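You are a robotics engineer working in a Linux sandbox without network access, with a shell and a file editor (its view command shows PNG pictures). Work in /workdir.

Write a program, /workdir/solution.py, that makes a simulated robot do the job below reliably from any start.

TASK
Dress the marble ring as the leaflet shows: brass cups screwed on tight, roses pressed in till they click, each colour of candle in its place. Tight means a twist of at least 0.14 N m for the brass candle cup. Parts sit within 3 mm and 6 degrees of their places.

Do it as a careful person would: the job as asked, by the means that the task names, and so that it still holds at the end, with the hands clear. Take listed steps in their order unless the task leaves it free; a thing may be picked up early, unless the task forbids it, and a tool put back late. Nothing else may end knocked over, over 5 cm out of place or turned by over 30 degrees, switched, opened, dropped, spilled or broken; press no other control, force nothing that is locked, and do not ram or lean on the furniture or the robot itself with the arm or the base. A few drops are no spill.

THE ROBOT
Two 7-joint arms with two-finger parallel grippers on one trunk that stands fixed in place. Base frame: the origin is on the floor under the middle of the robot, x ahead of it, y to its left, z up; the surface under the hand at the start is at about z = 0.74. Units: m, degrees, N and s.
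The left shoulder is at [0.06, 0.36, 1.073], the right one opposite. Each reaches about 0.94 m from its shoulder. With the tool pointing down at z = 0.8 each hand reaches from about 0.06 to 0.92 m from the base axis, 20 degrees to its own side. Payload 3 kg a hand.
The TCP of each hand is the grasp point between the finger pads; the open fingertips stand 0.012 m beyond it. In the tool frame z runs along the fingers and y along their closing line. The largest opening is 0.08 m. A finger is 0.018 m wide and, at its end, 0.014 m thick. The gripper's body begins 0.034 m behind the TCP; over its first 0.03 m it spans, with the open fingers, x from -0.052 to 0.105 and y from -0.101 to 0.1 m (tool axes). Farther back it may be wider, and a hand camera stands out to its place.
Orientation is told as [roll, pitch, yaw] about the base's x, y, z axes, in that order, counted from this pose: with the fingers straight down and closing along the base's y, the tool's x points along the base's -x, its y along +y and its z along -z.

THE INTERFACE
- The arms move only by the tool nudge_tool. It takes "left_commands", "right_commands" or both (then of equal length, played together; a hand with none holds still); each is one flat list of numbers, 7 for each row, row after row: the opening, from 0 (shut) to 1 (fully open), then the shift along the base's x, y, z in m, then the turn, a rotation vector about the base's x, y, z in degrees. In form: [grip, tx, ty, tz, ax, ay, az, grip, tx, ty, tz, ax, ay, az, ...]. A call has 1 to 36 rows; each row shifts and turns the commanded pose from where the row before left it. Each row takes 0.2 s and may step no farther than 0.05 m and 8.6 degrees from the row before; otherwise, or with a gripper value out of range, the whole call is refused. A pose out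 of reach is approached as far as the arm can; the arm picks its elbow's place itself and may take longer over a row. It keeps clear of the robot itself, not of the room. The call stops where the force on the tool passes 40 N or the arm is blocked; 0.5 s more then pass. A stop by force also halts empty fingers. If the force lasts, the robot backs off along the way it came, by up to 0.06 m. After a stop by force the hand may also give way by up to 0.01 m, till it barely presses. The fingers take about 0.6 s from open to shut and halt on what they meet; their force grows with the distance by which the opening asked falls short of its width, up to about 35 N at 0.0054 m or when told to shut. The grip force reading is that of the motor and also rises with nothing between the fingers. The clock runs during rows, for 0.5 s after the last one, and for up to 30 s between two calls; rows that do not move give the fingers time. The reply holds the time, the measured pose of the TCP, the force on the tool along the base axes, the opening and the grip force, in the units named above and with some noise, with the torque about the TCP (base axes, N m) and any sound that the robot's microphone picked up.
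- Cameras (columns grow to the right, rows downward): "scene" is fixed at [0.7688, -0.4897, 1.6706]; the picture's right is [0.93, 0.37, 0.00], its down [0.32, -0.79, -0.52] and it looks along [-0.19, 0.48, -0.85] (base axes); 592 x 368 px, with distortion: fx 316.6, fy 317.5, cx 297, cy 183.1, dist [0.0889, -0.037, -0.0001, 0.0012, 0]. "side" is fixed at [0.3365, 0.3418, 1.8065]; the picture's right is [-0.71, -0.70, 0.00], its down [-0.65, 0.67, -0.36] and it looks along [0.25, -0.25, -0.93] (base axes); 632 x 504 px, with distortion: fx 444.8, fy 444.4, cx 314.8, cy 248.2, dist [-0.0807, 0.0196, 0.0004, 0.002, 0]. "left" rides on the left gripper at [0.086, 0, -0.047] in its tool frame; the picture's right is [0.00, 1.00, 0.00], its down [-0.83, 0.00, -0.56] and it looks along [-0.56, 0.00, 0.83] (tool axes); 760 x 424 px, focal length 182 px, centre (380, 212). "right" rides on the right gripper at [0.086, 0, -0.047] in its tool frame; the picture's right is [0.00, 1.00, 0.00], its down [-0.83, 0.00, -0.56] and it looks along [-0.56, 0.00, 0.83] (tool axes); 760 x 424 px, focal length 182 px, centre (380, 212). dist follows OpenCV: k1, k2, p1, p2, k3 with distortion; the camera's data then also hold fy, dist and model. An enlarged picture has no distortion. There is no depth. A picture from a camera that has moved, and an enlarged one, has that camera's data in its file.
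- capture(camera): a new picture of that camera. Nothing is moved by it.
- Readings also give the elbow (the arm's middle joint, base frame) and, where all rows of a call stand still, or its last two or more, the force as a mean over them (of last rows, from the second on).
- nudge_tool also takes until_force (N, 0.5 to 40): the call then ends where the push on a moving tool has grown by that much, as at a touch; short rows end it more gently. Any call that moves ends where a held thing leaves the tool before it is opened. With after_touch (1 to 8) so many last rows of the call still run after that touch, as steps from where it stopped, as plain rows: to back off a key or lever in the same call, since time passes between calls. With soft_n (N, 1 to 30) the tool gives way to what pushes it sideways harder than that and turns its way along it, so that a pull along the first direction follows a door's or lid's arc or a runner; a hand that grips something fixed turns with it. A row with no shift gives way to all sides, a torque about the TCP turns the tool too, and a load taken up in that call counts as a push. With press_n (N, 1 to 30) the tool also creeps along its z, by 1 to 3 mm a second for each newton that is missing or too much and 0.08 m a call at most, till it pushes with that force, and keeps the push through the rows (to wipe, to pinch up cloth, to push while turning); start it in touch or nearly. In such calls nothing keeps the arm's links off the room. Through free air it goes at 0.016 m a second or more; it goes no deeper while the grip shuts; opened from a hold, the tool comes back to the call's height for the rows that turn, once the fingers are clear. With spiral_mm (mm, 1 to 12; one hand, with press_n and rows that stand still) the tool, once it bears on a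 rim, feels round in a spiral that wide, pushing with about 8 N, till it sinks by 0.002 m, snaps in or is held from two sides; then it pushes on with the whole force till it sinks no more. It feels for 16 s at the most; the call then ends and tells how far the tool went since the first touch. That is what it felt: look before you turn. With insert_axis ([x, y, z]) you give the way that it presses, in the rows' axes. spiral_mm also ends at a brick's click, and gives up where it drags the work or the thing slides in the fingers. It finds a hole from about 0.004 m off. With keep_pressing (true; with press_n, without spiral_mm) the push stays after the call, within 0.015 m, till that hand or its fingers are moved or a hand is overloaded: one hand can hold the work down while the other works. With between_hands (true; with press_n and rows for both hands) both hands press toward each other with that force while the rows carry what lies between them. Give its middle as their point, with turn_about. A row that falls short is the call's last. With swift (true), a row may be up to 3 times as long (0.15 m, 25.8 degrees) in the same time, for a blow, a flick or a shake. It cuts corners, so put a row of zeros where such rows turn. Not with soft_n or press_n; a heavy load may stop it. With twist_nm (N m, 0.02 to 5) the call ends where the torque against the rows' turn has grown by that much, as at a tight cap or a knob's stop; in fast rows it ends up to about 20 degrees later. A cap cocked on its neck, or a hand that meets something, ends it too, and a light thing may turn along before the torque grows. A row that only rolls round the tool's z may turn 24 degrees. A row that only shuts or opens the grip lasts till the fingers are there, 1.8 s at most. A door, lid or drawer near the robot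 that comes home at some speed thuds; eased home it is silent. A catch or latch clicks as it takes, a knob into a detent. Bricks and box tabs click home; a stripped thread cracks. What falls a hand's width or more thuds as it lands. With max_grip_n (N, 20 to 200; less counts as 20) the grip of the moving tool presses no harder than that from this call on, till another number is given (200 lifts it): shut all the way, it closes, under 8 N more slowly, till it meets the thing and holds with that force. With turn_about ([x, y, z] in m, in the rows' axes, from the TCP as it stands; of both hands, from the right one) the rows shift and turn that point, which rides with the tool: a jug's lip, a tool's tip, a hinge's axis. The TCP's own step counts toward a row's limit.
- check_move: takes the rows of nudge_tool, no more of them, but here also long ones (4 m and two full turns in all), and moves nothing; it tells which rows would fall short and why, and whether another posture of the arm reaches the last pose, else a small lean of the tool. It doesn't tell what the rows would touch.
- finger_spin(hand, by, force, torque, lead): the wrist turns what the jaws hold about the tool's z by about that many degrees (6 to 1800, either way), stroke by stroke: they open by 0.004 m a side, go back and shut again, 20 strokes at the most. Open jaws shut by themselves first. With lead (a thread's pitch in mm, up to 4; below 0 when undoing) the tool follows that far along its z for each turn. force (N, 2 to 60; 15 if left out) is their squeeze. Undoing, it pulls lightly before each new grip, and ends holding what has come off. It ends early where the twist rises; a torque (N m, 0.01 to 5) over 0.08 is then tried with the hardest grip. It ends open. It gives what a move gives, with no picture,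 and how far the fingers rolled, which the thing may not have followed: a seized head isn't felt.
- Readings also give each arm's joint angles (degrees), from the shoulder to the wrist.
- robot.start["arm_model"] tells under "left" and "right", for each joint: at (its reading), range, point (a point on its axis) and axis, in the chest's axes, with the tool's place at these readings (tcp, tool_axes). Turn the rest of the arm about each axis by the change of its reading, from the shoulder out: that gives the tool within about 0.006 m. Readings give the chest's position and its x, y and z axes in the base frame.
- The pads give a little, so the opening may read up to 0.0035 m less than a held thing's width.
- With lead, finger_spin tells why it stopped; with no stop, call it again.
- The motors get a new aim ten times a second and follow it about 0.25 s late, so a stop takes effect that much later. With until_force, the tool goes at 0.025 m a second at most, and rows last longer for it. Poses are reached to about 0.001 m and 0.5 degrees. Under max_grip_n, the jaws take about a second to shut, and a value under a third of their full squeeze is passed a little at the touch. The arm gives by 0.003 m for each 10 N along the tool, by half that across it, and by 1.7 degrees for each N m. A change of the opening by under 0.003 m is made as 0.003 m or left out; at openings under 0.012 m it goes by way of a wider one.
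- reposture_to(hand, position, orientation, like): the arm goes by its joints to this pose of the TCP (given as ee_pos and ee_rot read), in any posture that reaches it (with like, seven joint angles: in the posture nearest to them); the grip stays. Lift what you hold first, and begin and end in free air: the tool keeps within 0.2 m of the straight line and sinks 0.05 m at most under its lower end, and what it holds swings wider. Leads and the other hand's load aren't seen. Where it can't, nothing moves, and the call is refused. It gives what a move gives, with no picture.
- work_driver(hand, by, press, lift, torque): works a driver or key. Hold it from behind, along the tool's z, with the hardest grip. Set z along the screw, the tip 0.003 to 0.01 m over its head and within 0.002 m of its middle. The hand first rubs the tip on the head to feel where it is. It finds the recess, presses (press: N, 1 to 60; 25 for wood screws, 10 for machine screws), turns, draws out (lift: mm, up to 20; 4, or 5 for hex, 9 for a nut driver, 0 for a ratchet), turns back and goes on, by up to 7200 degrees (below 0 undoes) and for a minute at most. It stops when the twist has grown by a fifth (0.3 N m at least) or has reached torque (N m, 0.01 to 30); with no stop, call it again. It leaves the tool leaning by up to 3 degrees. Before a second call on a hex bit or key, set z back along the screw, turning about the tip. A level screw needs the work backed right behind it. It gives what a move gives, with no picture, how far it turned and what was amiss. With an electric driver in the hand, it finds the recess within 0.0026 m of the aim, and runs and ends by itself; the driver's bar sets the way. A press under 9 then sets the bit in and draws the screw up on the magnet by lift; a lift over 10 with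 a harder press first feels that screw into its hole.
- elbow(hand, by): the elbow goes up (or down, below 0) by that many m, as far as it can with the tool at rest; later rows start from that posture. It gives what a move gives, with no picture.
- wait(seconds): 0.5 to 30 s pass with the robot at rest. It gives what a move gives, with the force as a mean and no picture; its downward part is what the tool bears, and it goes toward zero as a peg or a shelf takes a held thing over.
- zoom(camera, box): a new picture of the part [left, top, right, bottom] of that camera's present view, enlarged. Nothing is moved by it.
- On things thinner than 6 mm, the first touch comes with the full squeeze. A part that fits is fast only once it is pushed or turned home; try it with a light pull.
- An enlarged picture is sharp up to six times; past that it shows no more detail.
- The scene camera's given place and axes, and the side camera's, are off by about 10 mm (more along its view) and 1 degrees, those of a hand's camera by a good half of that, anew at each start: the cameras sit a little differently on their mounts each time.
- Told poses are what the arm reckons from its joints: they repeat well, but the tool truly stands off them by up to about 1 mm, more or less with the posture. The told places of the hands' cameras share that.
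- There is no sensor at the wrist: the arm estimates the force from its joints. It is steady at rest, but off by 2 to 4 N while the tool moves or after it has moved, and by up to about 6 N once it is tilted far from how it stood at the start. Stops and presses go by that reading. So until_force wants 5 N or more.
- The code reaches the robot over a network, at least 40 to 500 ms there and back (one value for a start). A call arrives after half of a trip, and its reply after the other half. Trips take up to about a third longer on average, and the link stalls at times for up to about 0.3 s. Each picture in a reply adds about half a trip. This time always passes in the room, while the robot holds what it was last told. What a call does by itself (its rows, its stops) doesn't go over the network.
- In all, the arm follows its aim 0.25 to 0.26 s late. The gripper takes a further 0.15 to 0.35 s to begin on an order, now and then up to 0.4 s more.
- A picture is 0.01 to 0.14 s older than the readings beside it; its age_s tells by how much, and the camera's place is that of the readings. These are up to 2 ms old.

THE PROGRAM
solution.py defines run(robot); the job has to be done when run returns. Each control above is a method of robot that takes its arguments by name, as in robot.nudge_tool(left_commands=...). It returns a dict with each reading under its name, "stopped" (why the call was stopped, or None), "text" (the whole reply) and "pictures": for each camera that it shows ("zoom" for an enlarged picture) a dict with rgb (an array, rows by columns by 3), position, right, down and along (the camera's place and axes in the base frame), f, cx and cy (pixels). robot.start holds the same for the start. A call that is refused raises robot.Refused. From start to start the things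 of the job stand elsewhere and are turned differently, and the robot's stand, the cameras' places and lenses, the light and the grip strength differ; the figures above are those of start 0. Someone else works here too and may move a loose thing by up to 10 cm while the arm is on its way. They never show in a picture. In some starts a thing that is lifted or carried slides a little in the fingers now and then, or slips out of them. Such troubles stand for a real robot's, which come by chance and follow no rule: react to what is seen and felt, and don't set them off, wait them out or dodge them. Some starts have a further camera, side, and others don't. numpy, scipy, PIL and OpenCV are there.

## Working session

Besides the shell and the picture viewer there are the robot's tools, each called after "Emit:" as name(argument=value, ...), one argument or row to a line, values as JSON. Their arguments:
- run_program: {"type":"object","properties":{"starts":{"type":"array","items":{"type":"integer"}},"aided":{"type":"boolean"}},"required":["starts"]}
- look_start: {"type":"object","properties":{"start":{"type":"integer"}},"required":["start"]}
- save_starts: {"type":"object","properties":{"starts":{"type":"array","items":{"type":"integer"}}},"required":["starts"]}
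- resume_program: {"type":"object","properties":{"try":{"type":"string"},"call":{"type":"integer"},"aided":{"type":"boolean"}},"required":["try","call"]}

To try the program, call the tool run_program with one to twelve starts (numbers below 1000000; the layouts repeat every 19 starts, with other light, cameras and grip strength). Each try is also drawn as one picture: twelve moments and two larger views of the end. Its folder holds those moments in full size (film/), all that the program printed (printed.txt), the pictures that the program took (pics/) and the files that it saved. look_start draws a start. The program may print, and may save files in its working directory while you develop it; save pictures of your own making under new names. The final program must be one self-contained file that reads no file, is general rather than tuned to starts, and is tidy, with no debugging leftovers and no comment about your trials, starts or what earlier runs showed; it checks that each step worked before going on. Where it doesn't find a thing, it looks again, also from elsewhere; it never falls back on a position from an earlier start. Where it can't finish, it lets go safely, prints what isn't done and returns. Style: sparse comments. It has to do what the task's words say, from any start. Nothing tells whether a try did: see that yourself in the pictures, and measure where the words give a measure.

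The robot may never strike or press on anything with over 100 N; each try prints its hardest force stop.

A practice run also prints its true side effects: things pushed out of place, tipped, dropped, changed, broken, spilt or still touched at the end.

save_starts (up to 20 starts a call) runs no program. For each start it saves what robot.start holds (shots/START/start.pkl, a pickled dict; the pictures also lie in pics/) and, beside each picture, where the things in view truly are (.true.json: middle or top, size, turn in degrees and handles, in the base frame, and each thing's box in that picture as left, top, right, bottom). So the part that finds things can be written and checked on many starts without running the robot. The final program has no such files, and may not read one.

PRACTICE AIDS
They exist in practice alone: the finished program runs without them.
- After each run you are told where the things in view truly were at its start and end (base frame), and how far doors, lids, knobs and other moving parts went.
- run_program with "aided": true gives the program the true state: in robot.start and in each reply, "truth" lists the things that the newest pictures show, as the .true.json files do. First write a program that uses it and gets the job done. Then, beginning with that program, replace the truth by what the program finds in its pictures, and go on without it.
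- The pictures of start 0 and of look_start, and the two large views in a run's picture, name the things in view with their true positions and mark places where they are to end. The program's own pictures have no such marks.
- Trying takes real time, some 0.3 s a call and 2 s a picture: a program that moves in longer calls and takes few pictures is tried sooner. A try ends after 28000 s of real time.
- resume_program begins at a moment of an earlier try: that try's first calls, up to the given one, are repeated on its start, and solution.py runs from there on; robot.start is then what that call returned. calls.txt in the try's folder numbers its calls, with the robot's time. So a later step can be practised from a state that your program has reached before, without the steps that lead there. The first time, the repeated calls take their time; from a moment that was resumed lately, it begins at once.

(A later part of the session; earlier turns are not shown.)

```bash
cd /workdir; ls; wc -l src/*; cat mk.sh; cat ed.py; cat src/a_core.py
```

```text
__pycache__
cal.pkl
cal1.py
ed.py
lg.py
mk.sh
mont.py
mounts.py
off.py
old
pics
runs
sheet.py
shots
sm.py
solution.py
src
src_v1
start0
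t_a.py
t_any.py
t_b.py
t_cal.py
t_cal2.py
t_col.py
t_err.py
t_held.py
t_leaf.py
t_map.py
t_prof.py
t_reach.py
t_ring0.py
t_ring1.py
t_slide.py
t_st.py
t_sur.py
tab.py
tab.txt
v
  309 src/a_core.py
  156 src/b_ring.py
   85 src/c_survey.py
  196 src/d_shapes.py
  114 src/e_room.py
  477 src/f_job.py
   95 src/z_debug.py
 1432 total
cd /workdir/src; cat a_core.py b_ring.py c_survey.py d_shapes.py e_room.py f_job.py "$@" > ../solution.py; cd ..; python -m py_compile solution.py && wc -l solution.py
def sub(path,*pairs):
    s=open('src/'+path+'.py').read()
    for a,b in pairs:
        assert s.count(a)==1,(s.count(a),a)
        s=s.replace(a,b)
    open('src/'+path+'.py','w').write(s)
"""Dress the marble ring as its leaflet shows: screw on the cups, press in the roses, set the candles."""
import itertools
from functools import cache, cached_property
from typing import NamedTuple

import cv2
import numpy as np
from scipy import ndimage
from scipy.optimize import least_squares, linear_sum_assignment
from scipy.spatial.transform import Rotation

UP = np.array([0.0, 0.0, 1.0])
TOOL_DOWN = np.diag([-1.0, 1.0, -1.0])
TABLE_GUESS = 0.74
MAX_OPENING = 0.08
TIP = 0.012
REACH = 0.712                       # shoulder to wrist, with the elbow still bent
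CAMERA_AT = np.array([0.086, 0.0, -0.047])

RING_HEIGHT = 0.024
RING_INNER, RING_OUTER = 0.052, 0.104
SEAT_RADIUS = 0.078
HOLE_RADIUS, HOLE_CHAMFER = 0.0033, 0.002
TINTS = ("gold", "pink", "red", "green", "purple")
HOLES, STUDS = (0, 2, 4, 6), (1, 3, 5, 7)
BLOCK_HEIGHT, BLOCK_FLOOR = 0.034, 0.010
LEAFLET_LEAN = np.radians(27.0)


class Kind(NamedTuple):
    """A round part. Heights count from its foot; entry and rest are the foot's heights over the ring's top."""
    name: str
    tint: str
    profile: tuple                  # (height, radius) of its coloured body
    height: float
    grip: float
    entry: float = 0.0
    rest: float = 0.0

    @property
    def width(self):
        return 2 * max(radius for _, radius in self.profile)

    @property
    def gape(self):
        """How wide the fingers open for it."""
        return self.width + 0.017

    @property
    def middle(self):
        return (self.profile[0][0] + self.profile[-1][0]) / 2


def candle(name, tint, height):
    profile = ((0.0008, 0.0103), (height - 0.019, 0.0104), (height - 0.013, 0.0077), (height - 0.008, 0.0028))
    return Kind(name + " candle", tint, profile, height, height - 0.026, 0.030, 0.012)


STUD = Kind("stud", "warm", ((0.0, 0.003), (0.008, 0.003)), 0.008, 0.004)
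CUP = Kind("cup", "gold", ((0.0005, 0.0148), (0.0297, 0.0148)), 0.030, 0.020, 0.008, 0.003)
ROSE = Kind("rose", "pink", ((0.0157, 0.015), (0.026, 0.015), (0.0318, 0.008), (0.034, 0.004)), 0.034, 0.027,
            0.0, -0.011)
CANDLES = (candle("purple", "purple", 0.133), candle("green", "green", 0.113), candle("yellow", "gold", 0.093),
           candle("red", "red", 0.073))


class Trouble(Exception):
    """A step did not work; the caller looks again and retries."""


def heading(degrees):
    a = np.radians(degrees)
    return np.stack([np.cos(a), np.sin(a), np.zeros_like(a)], -1)


def attitude(yaw, lean=0.0):
    """Tool axes for a yaw and a lean about the closing line (above 0 lifts the camera)."""
    yaw, lean = np.broadcast_arrays(yaw, np.radians(lean))
    ahead, sin, cos = heading(yaw), np.sin(lean)[..., None], np.cos(lean)[..., None]
    return np.stack([sin * UP - cos * ahead, heading(yaw + 90.0), -sin * ahead - cos * UP], -1)


def bearing(vector):
    return float(np.degrees(np.arctan2(vector[1], vector[0])))


def wrap(degrees):
    return (degrees + 180.0) % 360.0 - 180.0


def gap(a, b):
    return float(np.hypot(a[0] - b[0], a[1] - b[1]))


def level(point, z):
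    return np.array([point[0], point[1], z])


def ramp(x, zero, one):
    return np.clip((x - zero) / (one - zero), 0.0, 1.0)


def sample(image, uv, outside=np.nan):
    uv = np.asarray(uv, np.float32)
    flat = uv.reshape(-1, uv.shape[-2], 2)
    out = cv2.remap(image, flat, None, cv2.INTER_LINEAR, borderMode=cv2.BORDER_CONSTANT,
                    borderValue=(outside,) * 4)
    return out.reshape(uv.shape[:-1] + image.shape[2:])


def chroma_of(rgb):
    """log(red / green) and log(blue / green)."""
    return np.log((rgb[..., ::2] + 6.0) / (rgb[..., 1:2] + 6.0))


def tint(chroma, name):
    """How surely each pixel has a colour, from 0 to 1."""
    red, blue = chroma[..., 0], chroma[..., 1]
    if name == "gold":
        return ramp(blue, -0.42, -0.66) * ramp(red + 0.12 * blue, 0.04, 0.09) * ramp(red + 0.3 * blue, 0.5, 0.35)
    if name == "warm":
        return ramp(blue, -0.18, -0.42)
    if name == "pink":
        return ramp(red, 0.2, 0.45) * ramp(blue - 0.15 * red, -0.08, 0.06) * ramp(red - blue, 0.0, 0.15) \
            * ramp(red - 2.0 * blue, 0.62, 0.45)
    if name == "red":
        return ramp(red, 0.4, 0.8) * ramp(red - 2.0 * blue, 0.45, 0.62) * ramp(blue, -0.5, -0.35)
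    if name == "green":
        return ramp(red, -0.03, -0.3) * ramp(blue, -0.08, -0.2)
    return ramp(blue, 0.08, 0.35) * ramp(blue - red, -0.12, 0.03) * ramp(red, 0.08, 0.18)


class View:
    """A picture of a hand camera, with the camera's place corrected by the hand's calibration."""

    def __init__(self, picture, mount, white):
        self.picture = picture
        self.white = white
        self.masks = {}
        self.rgb = picture["rgb"]
        self.f = picture["f"]
        self.centre = np.array([picture["cx"], picture["cy"]]) - 0.5
        told = np.array([picture["right"], picture["down"], picture["along"]]).T
        self.eye = picture["position"] + told @ mount[:3]
        self.axes = told @ Rotation.from_rotvec(mount[3:]).as_matrix()

    def project(self, points):
        q = (points - self.eye) @ self.axes
        return self.centre + self.f * q[..., :2] / np.maximum(q[..., 2:], 1e-3)

    def scale(self, point):
        """Pixels per metre at a point."""
        return self.f / max((point - self.eye) @ self.axes[:, 2], 1e-3)

    def plan(self, image, centre, half, cell, outside=np.nan):
        """The image as seen from straight above on the level of centre, and the points of its cells."""
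        steps = np.arange(-half, half + cell / 2, cell)
        x, y = np.meshgrid(steps, steps, indexing="ij")
        points = centre + np.stack([x, y, np.zeros_like(x)], -1)
        return sample(image, self.project(points), outside), points

    @cached_property
    def linear(self):
        return cv2.GaussianBlur(self.rgb.astype(np.float32), (0, 0), 0.7) / np.float32(self.white)

    @cached_property
    def chroma(self):
        """Each pixel's chroma and brightness."""
        return np.dstack([chroma_of(self.linear), self.linear.max(-1)])

    def mask(self, name, blur):
        """Where the picture has a colour, blurred by so many pixels."""
        key = name, max(round(blur), 1)
        if key not in self.masks:
            self.masks[key] = cv2.GaussianBlur(tint(self.chroma, name).astype(np.float32), (0, 0), key[1])
        return self.masks[key]


class Hand:
    def __init__(self, robot, side):
        self.robot, self.side = robot, side
        self.sign = 1.0 if side == "left" else -1.0
        chest = np.array(robot.start["chest position"])
        self.shoulder = chest + np.array(robot.start["arm_model"][side]["point"][0])
        self.mount = np.zeros(6)
        self.white = np.ones(3)
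        self.load = None                # the held part's pose in the tool frame
        self.snaps = 0
        self.take(robot.start)
        self.start_axes = self.axes
        self.width = min(self.opening, MAX_OPENING)

    def take(self, reply):
        self.reply = reply
        self.snaps += any(sound in reply["text"].partition("heard")[2] for sound in ("snap", "click"))
        self.tcp = np.array(reply[self.side + "_ee_pos"])
        self.axes = Rotation.from_euler("xyz", reply[self.side + "_ee_rot"], degrees=True).as_matrix() @ TOOL_DOWN
        closing = self.axes[:, 1]
        turn = self.sign * reply[self.side + "_joint angles"][6] + bearing(self.tcp - self.shoulder)
        self.yaw = turn + wrap(bearing(closing) - 90.0 - turn)
        self.lean = float(np.degrees(np.arctan2(-self.axes[:, 2] @ heading(self.yaw), -self.axes[2, 2])))
        return reply

    @property
    def opening(self):
        return self.reply[self.side + "_opening"]

    @property
    def force(self):
        return np.array(self.reply[self.side + "_ft_force"])

    def stretch(self, tcp, yaw=0.0, lean=0.0):
        """The distance from the shoulder to the wrist."""
        along = attitude(yaw, lean)[..., 2]
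        to_flange = tcp - 0.207 * along - self.shoulder
        axial = np.sum(to_flange * along, -1)
        return np.hypot(axial, np.linalg.norm(to_flange - axial[..., None] * along, axis=-1) - 0.088)

    def within_reach(self, tcp, yaw=0.0, lean=0.0):
        """The point itself, or the nearest one towards the shoulder that the hand reaches."""
        tcp = np.array(tcp, float)
        inward = -heading(bearing(tcp - self.shoulder))
        while self.stretch(tcp, yaw, lean) > REACH - 0.017 and gap(tcp, self.shoulder) > 0.3:
            tcp += 0.005 * inward
        return tcp

    def yaws(self, tcp, lean):
        """The yaws that the wrist allows at a place."""
        spare = 5.0 * (abs(lean) // 8)
        return np.sort(bearing(tcp - self.shoulder) + self.sign * np.arange(spare - 190.0, 95.1 - spare, 5.0))

    def rows(self, stops, step=0.04):
        """Rows that lead from the present pose through stops, each a (tcp, yaw, lean)."""
        rows = []
        tcp, yaw, lean, axes = self.tcp, self.yaw, self.lean, self.axes
        for goal, goal_yaw, goal_lean in stops:
            turn = np.hypot(goal_yaw - yaw, goal_lean - lean)
            count = int(max(np.ceil(np.linalg.norm(goal - tcp) / step), np.ceil(turn / 7.0), 1))
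            for share in np.arange(1, count + 1) / count:
                ahead = attitude(yaw + share * (goal_yaw - yaw), lean + share * (goal_lean - lean))
                spin = Rotation.from_matrix(ahead @ axes.T).as_rotvec(degrees=True)
                spin *= min(1.0, 8.5 / max(np.linalg.norm(spin), 1e-9))
                rows.append([*((goal - tcp) / count), *spin])
                axes = Rotation.from_rotvec(spin, degrees=True).as_matrix() @ axes
            tcp, yaw, lean = goal, goal_yaw, goal_lean
        return rows

    def rolls(self, yaw):
        count = int(abs(yaw - self.yaw) // 22.0) + 1
        return [[0.0, 0.0, 0.0, 0.0, 0.0, (yaw - self.yaw) / count]] * count

    def play(self, rows, **options):
        """Runs rows; returns why they were stopped, or None."""
        for first in range(0, len(rows), 36):
            numbers = [float(x) for row in rows[first:first + 36] for x in (self.width / MAX_OPENING, *row)]
            self.take(self.robot.nudge_tool(**{self.side + "_commands": numbers}, **options))
            if self.reply["stopped"]:
                return self.reply["stopped"]
        return None

    def go(self, tcp, yaw=None, lean=None, step=0.04, **options):
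        stop = (np.array(tcp, float), self.yaw if yaw is None else yaw, self.lean if lean is None else lean)
        return self.play(self.rows([stop], step), **options)

    def is_at(self, tcp, yaw, lean, distance, angle):
        turn = Rotation.from_matrix(attitude(yaw, lean) @ self.axes.T).magnitude()
        return np.linalg.norm(self.tcp - tcp) < distance and np.degrees(turn) < angle

    def settle(self, tcp, yaw, lean):
        for _ in range(2):
            if not self.is_at(tcp, yaw, lean, 0.0006, 1.0):
                self.go(tcp, yaw, lean)
        if not self.is_at(tcp, yaw, lean, 0.002, 2.5):
            raise Trouble(f"the {self.side} hand does not reach its pose")

    def holds(self):
        return self.load is not None and self.width == 0.0 and self.opening > 0.003

    def grip(self, width):
        self.width = width
        self.play([[0.0] * 6])

    def view(self, picture):
        return View(picture, self.mount, self.white)

    def raise_camera(self, rise):
        """Corrects the camera's place along the fingers."""
        told = self.robot.start["pictures"][self.side]
        self.mount[:3] -= rise * np.array([told[name] @ self.start_axes[:, 2] for name in ("right", "down", "along")])

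    def capture(self):
        return self.view(self.robot.capture(camera=self.side)["pictures"][self.side])

    def zoom(self, points, margin):
        """An enlarged picture that holds the points, with a margin (m) round them."""
        told = dict(self.robot.start["pictures"][self.side])
        turn = self.axes @ self.start_axes.T
        told.update({name: turn @ told[name] for name in ("right", "down", "along")})
        told["position"] = self.tcp + self.axes @ CAMERA_AT
        wide = self.view(told)
        points = np.atleast_2d(points)
        uv = wide.project(points)
        pad = np.array([[margin * wide.scale(p)] for p in points])
        size = np.array(wide.rgb.shape[1::-1])
        low = np.clip((uv - pad).min(0), 0, size - 40)
        high = np.clip((uv + pad).max(0), low + 40, size)
        box = [int(round(x)) for x in (*low, *high)]
        return self.view(self.robot.zoom(camera=self.side, box=box)["pictures"]["zoom"])
```

```bash
cd /workdir; cat src/d_shapes.py src/e_room.py
```

```text
class Pose:
    """A part's foot and axis. The lowest buried metres of it are out of sight."""

    def __init__(self, kind, foot, axis=UP, buried=0.0):
        self.kind, self.foot, self.axis, self.buried = kind, np.array(foot, float), np.array(axis, float), buried

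    @classmethod
    def around(cls, kind, middle, axis):
        return cls(kind, middle - kind.middle * axis, axis)

    def at(self, height):
        return self.foot + height * self.axis

    @property
    def middle(self):
        return self.at(self.kind.middle)

    @property
    def tilt(self):
        return float(np.degrees(np.arccos(np.clip(self.axis[2], -1.0, 1.0))))

    @property
    def upright_lean(self):
        """For a pose in the tool frame: the tool's lean at which the part stands upright."""
        return float(np.degrees(np.arctan2(self.axis[0], -self.axis[2])))

    def moved(self, shift, turn=(0.0, 0.0, 0.0)):
        """Shifted, and turned about the place where it is gripped."""
        axis = Rotation.from_rotvec(turn).apply(self.axis)
        return Pose(self.kind, self.at(self.kind.grip) + shift - self.kind.grip * axis, axis, self.buried)

    def into_frame(self, origin, axes):
        return Pose(self.kind, (self.foot - origin) @ axes, self.axis @ axes)

    def out_of_frame(self, origin, axes):
        return Pose(self.kind, origin + axes @ self.foot, axes @ self.axis)

    def circles(self, profile):
        side = np.cross(self.axis, UP if abs(self.axis[2]) < 0.5 else heading(0.0))
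        side /= np.linalg.norm(side)
        circle = heading(np.arange(0.0, 360.0, 10.0))[:, :2] @ np.array([side, np.cross(self.axis, side)])
        return np.concatenate([self.at(max(height, self.buried)) + radius * circle for height, radius in profile])

    def surface(self):
        """Points all over the part, with its stem or wick."""
        heights, radii = np.array(self.kind.profile).T
        steps = np.linspace(0.0, self.kind.height, int(self.kind.height / 0.004))
        return self.circles(zip(steps, np.interp(steps + 0.001, heights, radii, left=0.003)))

    def outline(self, view, count=90):
        """Points of the part that lie on its outline in a view, and the outline's normals in the picture."""
        points = self.circles(self.kind.profile)
        uv = view.project(points)
        corners = cv2.convexHull(uv.astype(np.float32), returnPoints=False)[:, 0]
        loop = np.append(corners, corners[0])
        edges = np.diff(uv[loop], axis=0)
        lengths = np.hypot(*edges.T)
        reached = np.append(0.0, np.cumsum(lengths))
        stations = np.linspace(0.0, reached[-1], count, endpoint=False)
        rim = np.stack([np.interp(stations, reached, coordinate) for coordinate in points[loop].T], -1)
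        edge = np.searchsorted(reached, stations, "right") - 1
        normals = edges[edge, ::-1] * [1.0, -1.0] / lengths[edge, None]
        return rim, normals * np.sign(np.sum(normals * (view.project(rim) - uv.mean(0))))


# A freedom is a likely shift and turn of a part, in six numbers.
ON_THE_LEVEL = 0.005 * np.eye(6)[:2]
ANY_WAY = np.diag([0.005, 0.005, 0.005, 0.2, 0.2, 0.2])


def in_the_grip(pose, closing):
    """The ways that a part can slide and swivel between the pads."""
    across, none = np.cross(closing, pose.axis), np.zeros(3)
    return np.array([[*0.0015 * across, *none], [*0.004 * pose.axis, *none], [*0.0003 * closing, *none],
                     [*none, *0.03 * closing], [*none, *0.01 * across]])


def slide_outline(views, pose, freedoms, search, step):
    """The shift of a part that best lays its outline round its colour, and the contrast across the outline there."""
    sizes = np.linalg.norm(freedoms[:, :3], axis=1)
    steps = np.arange(-search, search + 1e-6, step)
    grid = np.stack(np.meshgrid(*[steps] * len(freedoms)), -1).reshape(-1, len(freedoms)) / sizes
    shifts = grid @ freedoms[:, :3]
    contrast = 0.0
    for view in views:
        rim, normals = pose.outline(view, 48)
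        scale = view.scale(pose.middle)
        mask = view.mask(pose.kind.tint, 0.7 * step * scale)
        uv = view.project(rim + shifts[:, None])
        band = 1.2 * step * scale * normals
        contrast += (sample(mask, uv - band, 0.0) - sample(mask, uv + band, 0.0)).mean(1) / len(views)
    best = (contrast - 0.003 * np.sum(grid ** 2, 1)).argmax()
    return pose.moved(shifts[best]), contrast[best]


def find_edges(view, pose, reach):
    """Outline points near a clear edge of the part's colour, their normals, and that edge's pixels."""
    rim, normals = pose.outline(view)
    uv, scale = view.project(rim), view.scale(pose.middle)
    inside = uv - 0.002 * scale * normals
    tinted = sample(view.mask(pose.kind.tint, 1), inside, 0.0) > 0.5
    if not tinted.any():
        return rim[:0], normals[:0], uv[:0]
    colour = np.median(sample(view.chroma, inside, 0.0)[tinted, :2], axis=0)
    offsets = np.linspace(-reach, reach, 41) * scale
    profile = sample(view.linear, uv[:, None] + offsets[:, None] * normals[:, None], 0.0)
    inner, outer = profile[:, :10].mean(1), profile[:, -10:].mean(1)
    step = (inner - outer)[:, None]
    share = np.sum((profile - outer[:, None]) * step, -1) / (np.sum(step ** 2, -1) + 1.0)
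    edge = offsets[np.cumsum(share - 0.5, axis=1).argmax(1)] + reach * scale / 40
    towards = colour - chroma_of(outer)
    clear = np.sum((chroma_of(inner) - chroma_of(outer)) * towards, -1) > 0.2 * (np.sum(towards ** 2, -1) + 0.03)
    return rim[clear], normals[clear], (uv + edge[:, None] * normals)[clear]


def refine_outline(views, pose, freedoms, reaches=(0.003, 0.002, 0.0012, 0.001)):
    """The pose that puts a part's outline on its colour's edges, and the share of the outline that fits."""
    state = np.zeros(len(freedoms))
    for reach in reaches:
        now = pose.moved(*np.split(state @ freedoms, 2))
        edges = [(view, *find_edges(view, now, reach)) for view in views]
        pivot = now.at(pose.kind.grip)

        def residuals(x):
            shift, turn = np.split(x @ freedoms, 2)
            misses = [np.sum((view.project(rim + shift + np.cross(turn, rim - pivot)) - pixels) * normals, axis=1)
                      / (0.0004 * view.scale(pivot)) for view, rim, normals, pixels in edges]
            return np.concatenate([state + x, *misses])

        fit = least_squares(residuals, np.zeros_like(state), loss="soft_l1", max_nfev=20)
        state = state + fit.x
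    fitting = np.sum(np.abs(fit.fun[len(state):]) < 1.5)
    return pose.moved(*np.split(state @ freedoms, 2)), fitting / (90 * len(views))


def fit_outline(view, pose, freedoms, search):
    """A part near a pose, searched for along the first two freedoms, and the share of its outline that fits."""
    pose, contrast = slide_outline([view], pose, freedoms[:2], search, 0.001)
    return refine_outline([view], pose, freedoms) if contrast > 0.15 else (pose, 0.0)


def mouth_up(views, cup):
    """The cup's pose or its reverse: the end with the bore is patchy, the closed end is plain."""
    ends = [cup, Pose.around(CUP, cup.middle, -cup.axis)]
    view, end = max(itertools.product(views, (0, 1)),
                    key=lambda pair: ends[pair[1]].axis @ (pair[0].eye - cup.middle))
    face = ends[end].circles([(CUP.height, radius) for radius in np.arange(0.0075, 0.0125, 0.001)])
    shade = np.log(sample(view.chroma, view.project(face), 0.0)[:, 2] + 6.0)
    return ends[end if shade.std() > 0.15 else 1 - end]


def fit_any_way(views, guess):
    """The pose of a part that may stand, lie or lean, and the share of its outline that fits."""
    kind = guess.kind
    count = int(100 * (kind.height / 0.03) ** 2)
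    rise = np.linspace(-1.0, 1.0, count)[:, None]
    axes = rise * UP + np.sqrt(1.0 - rise ** 2) * heading(137.508 * np.arange(count))
    poses = [Pose.around(kind, guess.middle, axis) for axis in axes
             if kind not in CANDLES or abs(axis @ guess.axis) > 0.96]
    tries = sorted((slide_outline(views, pose, ANY_WAY[:3], 0.015, 0.003) for pose in [guess] + poses),
                   key=lambda entry: -entry[1])
    pose, share = max((refine_outline(views, pose, ANY_WAY, (0.005, 0.003, 0.002, 0.0012, 0.001))
                       for pose, _ in tries[:10]), key=lambda entry: entry[1])
    if kind is CUP:
        pose = mouth_up(views, pose)
    if pose.tilt < 12.0:
        pose = Pose(kind, pose.at(kind.grip) - kind.grip * UP, UP, pose.buried)
    return pose, share


def read_leaflet(view, foot):
    """Each candle colour's seat, from the leaflet's plan: four dots in a square, and the bow beside them."""
    cell = 0.0006
    across, up = np.meshgrid(np.arange(-0.4, 0.3, cell), np.arange(-0.08, 0.28, cell))
    slope = np.cos(LEAFLET_LEAN) * UP + np.sin(LEAFLET_LEAN) * heading(0.0)
    sheet = sample(view.chroma, view.project(foot + across[..., None] * heading(-90.0) + up[..., None] * slope), 0.0)

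    def spots(name):
        contours, _ = cv2.findContours(np.uint8(tint(sheet, name) > 0.5), cv2.RETR_EXTERNAL, cv2.CHAIN_APPROX_NONE)
        boxes = [cv2.minAreaRect(contour) for contour in contours if 40 < cv2.contourArea(contour) < 900]
        return [(complex(*middle), max(size) / min(size)) for middle, size, _ in boxes]

    dots = [[at for at, aspect in spots(candle.tint) if aspect < 1.7] for candle in CANDLES]
    bows = [at for at, aspect in spots("red") if aspect > 2.0]
    for *square, bow in itertools.product(*dots, bows):
        middle = sum(square) / 4
        if abs(bow - middle) * cell < 0.02:
            continue
        spokes = (np.array(square) - middle) / (bow - middle)
        seats = np.round(np.angle(spokes) / (np.pi / 4)).astype(int) % 8
        drawn = SEAT_RADIUS / (RING_OUTER + 0.007) * np.exp(1j * np.pi / 4 * seats)
        if sorted(seats) == list(STUDS) and np.abs(spokes - drawn).max() < 0.14:
            return dict(zip(CANDLES, seats.tolist()))
    return None


def hand_points(width):
    """Points on the hand's skin, in the tool frame."""
    def slab(xs, ys, z):
        return [(x, y, z) for x in xs for y in ys]

    across, middle = np.linspace(-0.101, 0.101, 21), (-0.019, 0.0, 0.019)
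    points = slab((-0.022, 0.0, 0.022), across, -0.034) + slab((-0.03, 0.03), across, -0.1)
    points += slab((-0.037, -0.052), middle, -0.044) + slab((0.035, 0.05, 0.065, 0.08), middle, -0.049)
    points += slab((0.092, 0.106), middle, -0.038)
    points += [(x, y, z) for x, y, _ in 0.06 * heading(np.arange(0.0, 360.0, 20.0)) for z in (-0.09, -0.15, -0.21)]
    for outward, z in ((0.0, TIP), (0.007, TIP), (0.014, TIP), (0.02, -0.005), (0.026, -0.014)):
        points += slab((-0.009, 0.0, 0.009), (-width / 2 - outward, width / 2 + outward), z)
    return np.array(points)


class Stance(NamedTuple):
    """How awkwardly a hand stands in a pose, and how far it can turn on from there."""
    cost: float
    hand: Hand
    tcp: np.ndarray
    yaw: float
    lean: float
    span: float


def cheapest(stances):
    return min(stances, key=lambda stance: stance.cost)


class Room:
    """The heights of everything on the table, and the room that they leave a hand."""
    LAYER = 0.004

    def __init__(self, survey, ring, parts, slack, failed):
        self.cells, self.table, self.failed = survey.cells, ring.table, failed
        self.height = np.maximum(survey.height - slack, 0.0)
        self.height[survey.near(ring.centre, RING_OUTER + 0.002)] = RING_HEIGHT - 0.006
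        for turn in (-13.0, 0.0, 13.0):
            self.height[survey.near(ring.centre + RING_OUTER * heading(ring.bow + turn), 0.016)] = 0.02
        for part in parts:
            points = part.surface()
            np.maximum.at(self.height, self.index(points), points[:, 2] - ring.table)

    def index(self, points):
        cells = np.round((points[..., :2] - self.cells[0, 0, :2]) / Survey.CELL).astype(int)
        return tuple(np.moveaxis(np.clip(cells, 0, np.array(self.height.shape) - 1), -1, 0))

    @cached_property
    def distances(self):
        return Survey.CELL * np.minimum([cv2.distanceTransform(np.uint8(self.height <= z), cv2.DIST_L2, 5)
                                         for z in np.arange(0.0, 0.3, self.LAYER)], 32.0)

    def clearance(self, points):
        """The level distance from each point to the nearest thing that is as high."""
        x, y = np.moveaxis(points[..., :2] - self.cells[0, 0, :2], -1, 0) / Survey.CELL
        z = points[..., 2] - self.table
        distance = ndimage.map_coordinates(self.distances, [(z - 0.003) // self.LAYER, x, y], order=1, mode="nearest")
        return np.where(z > 0.0015, distance, 0.0)

    def free_spot(self):
        """An open patch of the table that both hands reach."""
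        away = np.abs(self.cells[..., :2] - [0.47, 0.0])
        score = np.where((away < [0.11, 0.26]).all(-1), self.distances[0] - 0.12 * away.sum(-1), -np.inf)
        return level(self.cells[np.unravel_index(score.argmax(), score.shape)], self.table)

    def stance(self, hand, tcp, lean, width, yaw=None, turning=False):
        """The best stance of a hand at a place: at any yaw, at a given one, or with room for turning."""
        yaws = hand.yaws(tcp, lean)
        axes = attitude(yaws, lean).swapaxes(1, 2)
        room = self.clearance(tcp + hand_points(width) @ axes).min(1)
        sight = self.clearance(tcp + np.linspace([0.0, 0.0, TIP], CAMERA_AT, 9)[2:] @ axes).min(1)
        stretch = hand.stretch(tcp, yaws, lean)
        cost = 10 * ramp(room, 0.03, 0.0) ** 2 + 0.7 * ramp(sight, 0.015, 0.0) + np.abs(yaws) / 400 + abs(lean) / 10
        cost += 3 * ramp(stretch, 0.68, REACH) + 2 * ramp(hand.sign * tcp[1], 0.0, -0.4)
        cost[(room < 0.004) | (stretch > REACH) | (abs(lean) > 55.0)] = np.inf
        if yaw is not None:
            cost[np.abs(wrap(yaws - yaw)) > 2.5] = np.inf
        for tried in self.failed:
            if tried.hand is hand and gap(tried.tcp, tcp) < 0.02:
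                cost += 4 * ramp(np.hypot(yaws - tried.yaw, 2 * (lean - tried.lean)), 50.0, 0.0)
        spans = np.zeros_like(yaws)
        if turning:
            free = room >= min(0.02, 0.7 * room.max())
            for k in range(1, len(yaws)):
                spans[k] = min(spans[k - 1] + yaws[k] - yaws[k - 1], 150.0) * (free[k] and free[k - 1])
            cost += np.where(spans >= 20.0, 150.0 / (spans + 1.0), np.inf)
        best = cost.argmin()
        return Stance(cost[best], hand, tcp, yaws[best], lean, spans[best])

    def grasps(self, hand, part):
        """Stances for taking a part, each with the lean at which the part then stands upright."""
        toward, tilt = bearing(part.axis), part.tilt
        ways = [(toward, tilt), (toward + 180.0, -tilt)] if 1.0 < tilt < 179.0 else [(None, tilt)]
        for lean, (yaw, tilt) in itertools.product((0.0, -15.0, 15.0, 30.0, 40.0, 48.0), ways):
            options = []
            for rise in (0.0, 0.004, 0.007):
                stance = self.stance(hand, part.at(part.kind.grip) + rise * UP, lean, part.kind.gape, yaw)
                options.append(stance._replace(cost=stance.cost + 500 * rise))
            yield cheapest(options), wrap(lean - tilt)

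    def safe_height(self, hand, goal, yaw, lean):
        """The height at which the hand and its load clear everything on the way to a pose."""
        points = hand_points(max(hand.width, hand.opening))
        floor = 0.0 if gap(goal, hand.tcp) < 0.04 else 0.075 if hand.load else 0.17
        if hand.load:
            points = np.vstack([points, hand.load.surface()[::4]])
        shares = np.linspace(0.0, 1.0, 50)
        axes = attitude(hand.yaw + shares * (yaw - hand.yaw), hand.lean + shares * (lean - hand.lean))
        offsets = points @ axes.swapaxes(1, 2)
        swept = np.linspace(hand.tcp, goal, len(shares))[:, None] + offsets
        tops = np.maximum(ndimage.grey_dilation(self.height, 9)[self.index(swept)], floor)
        return self.table + (tops - offsets[..., 2]).max() + 0.015
```

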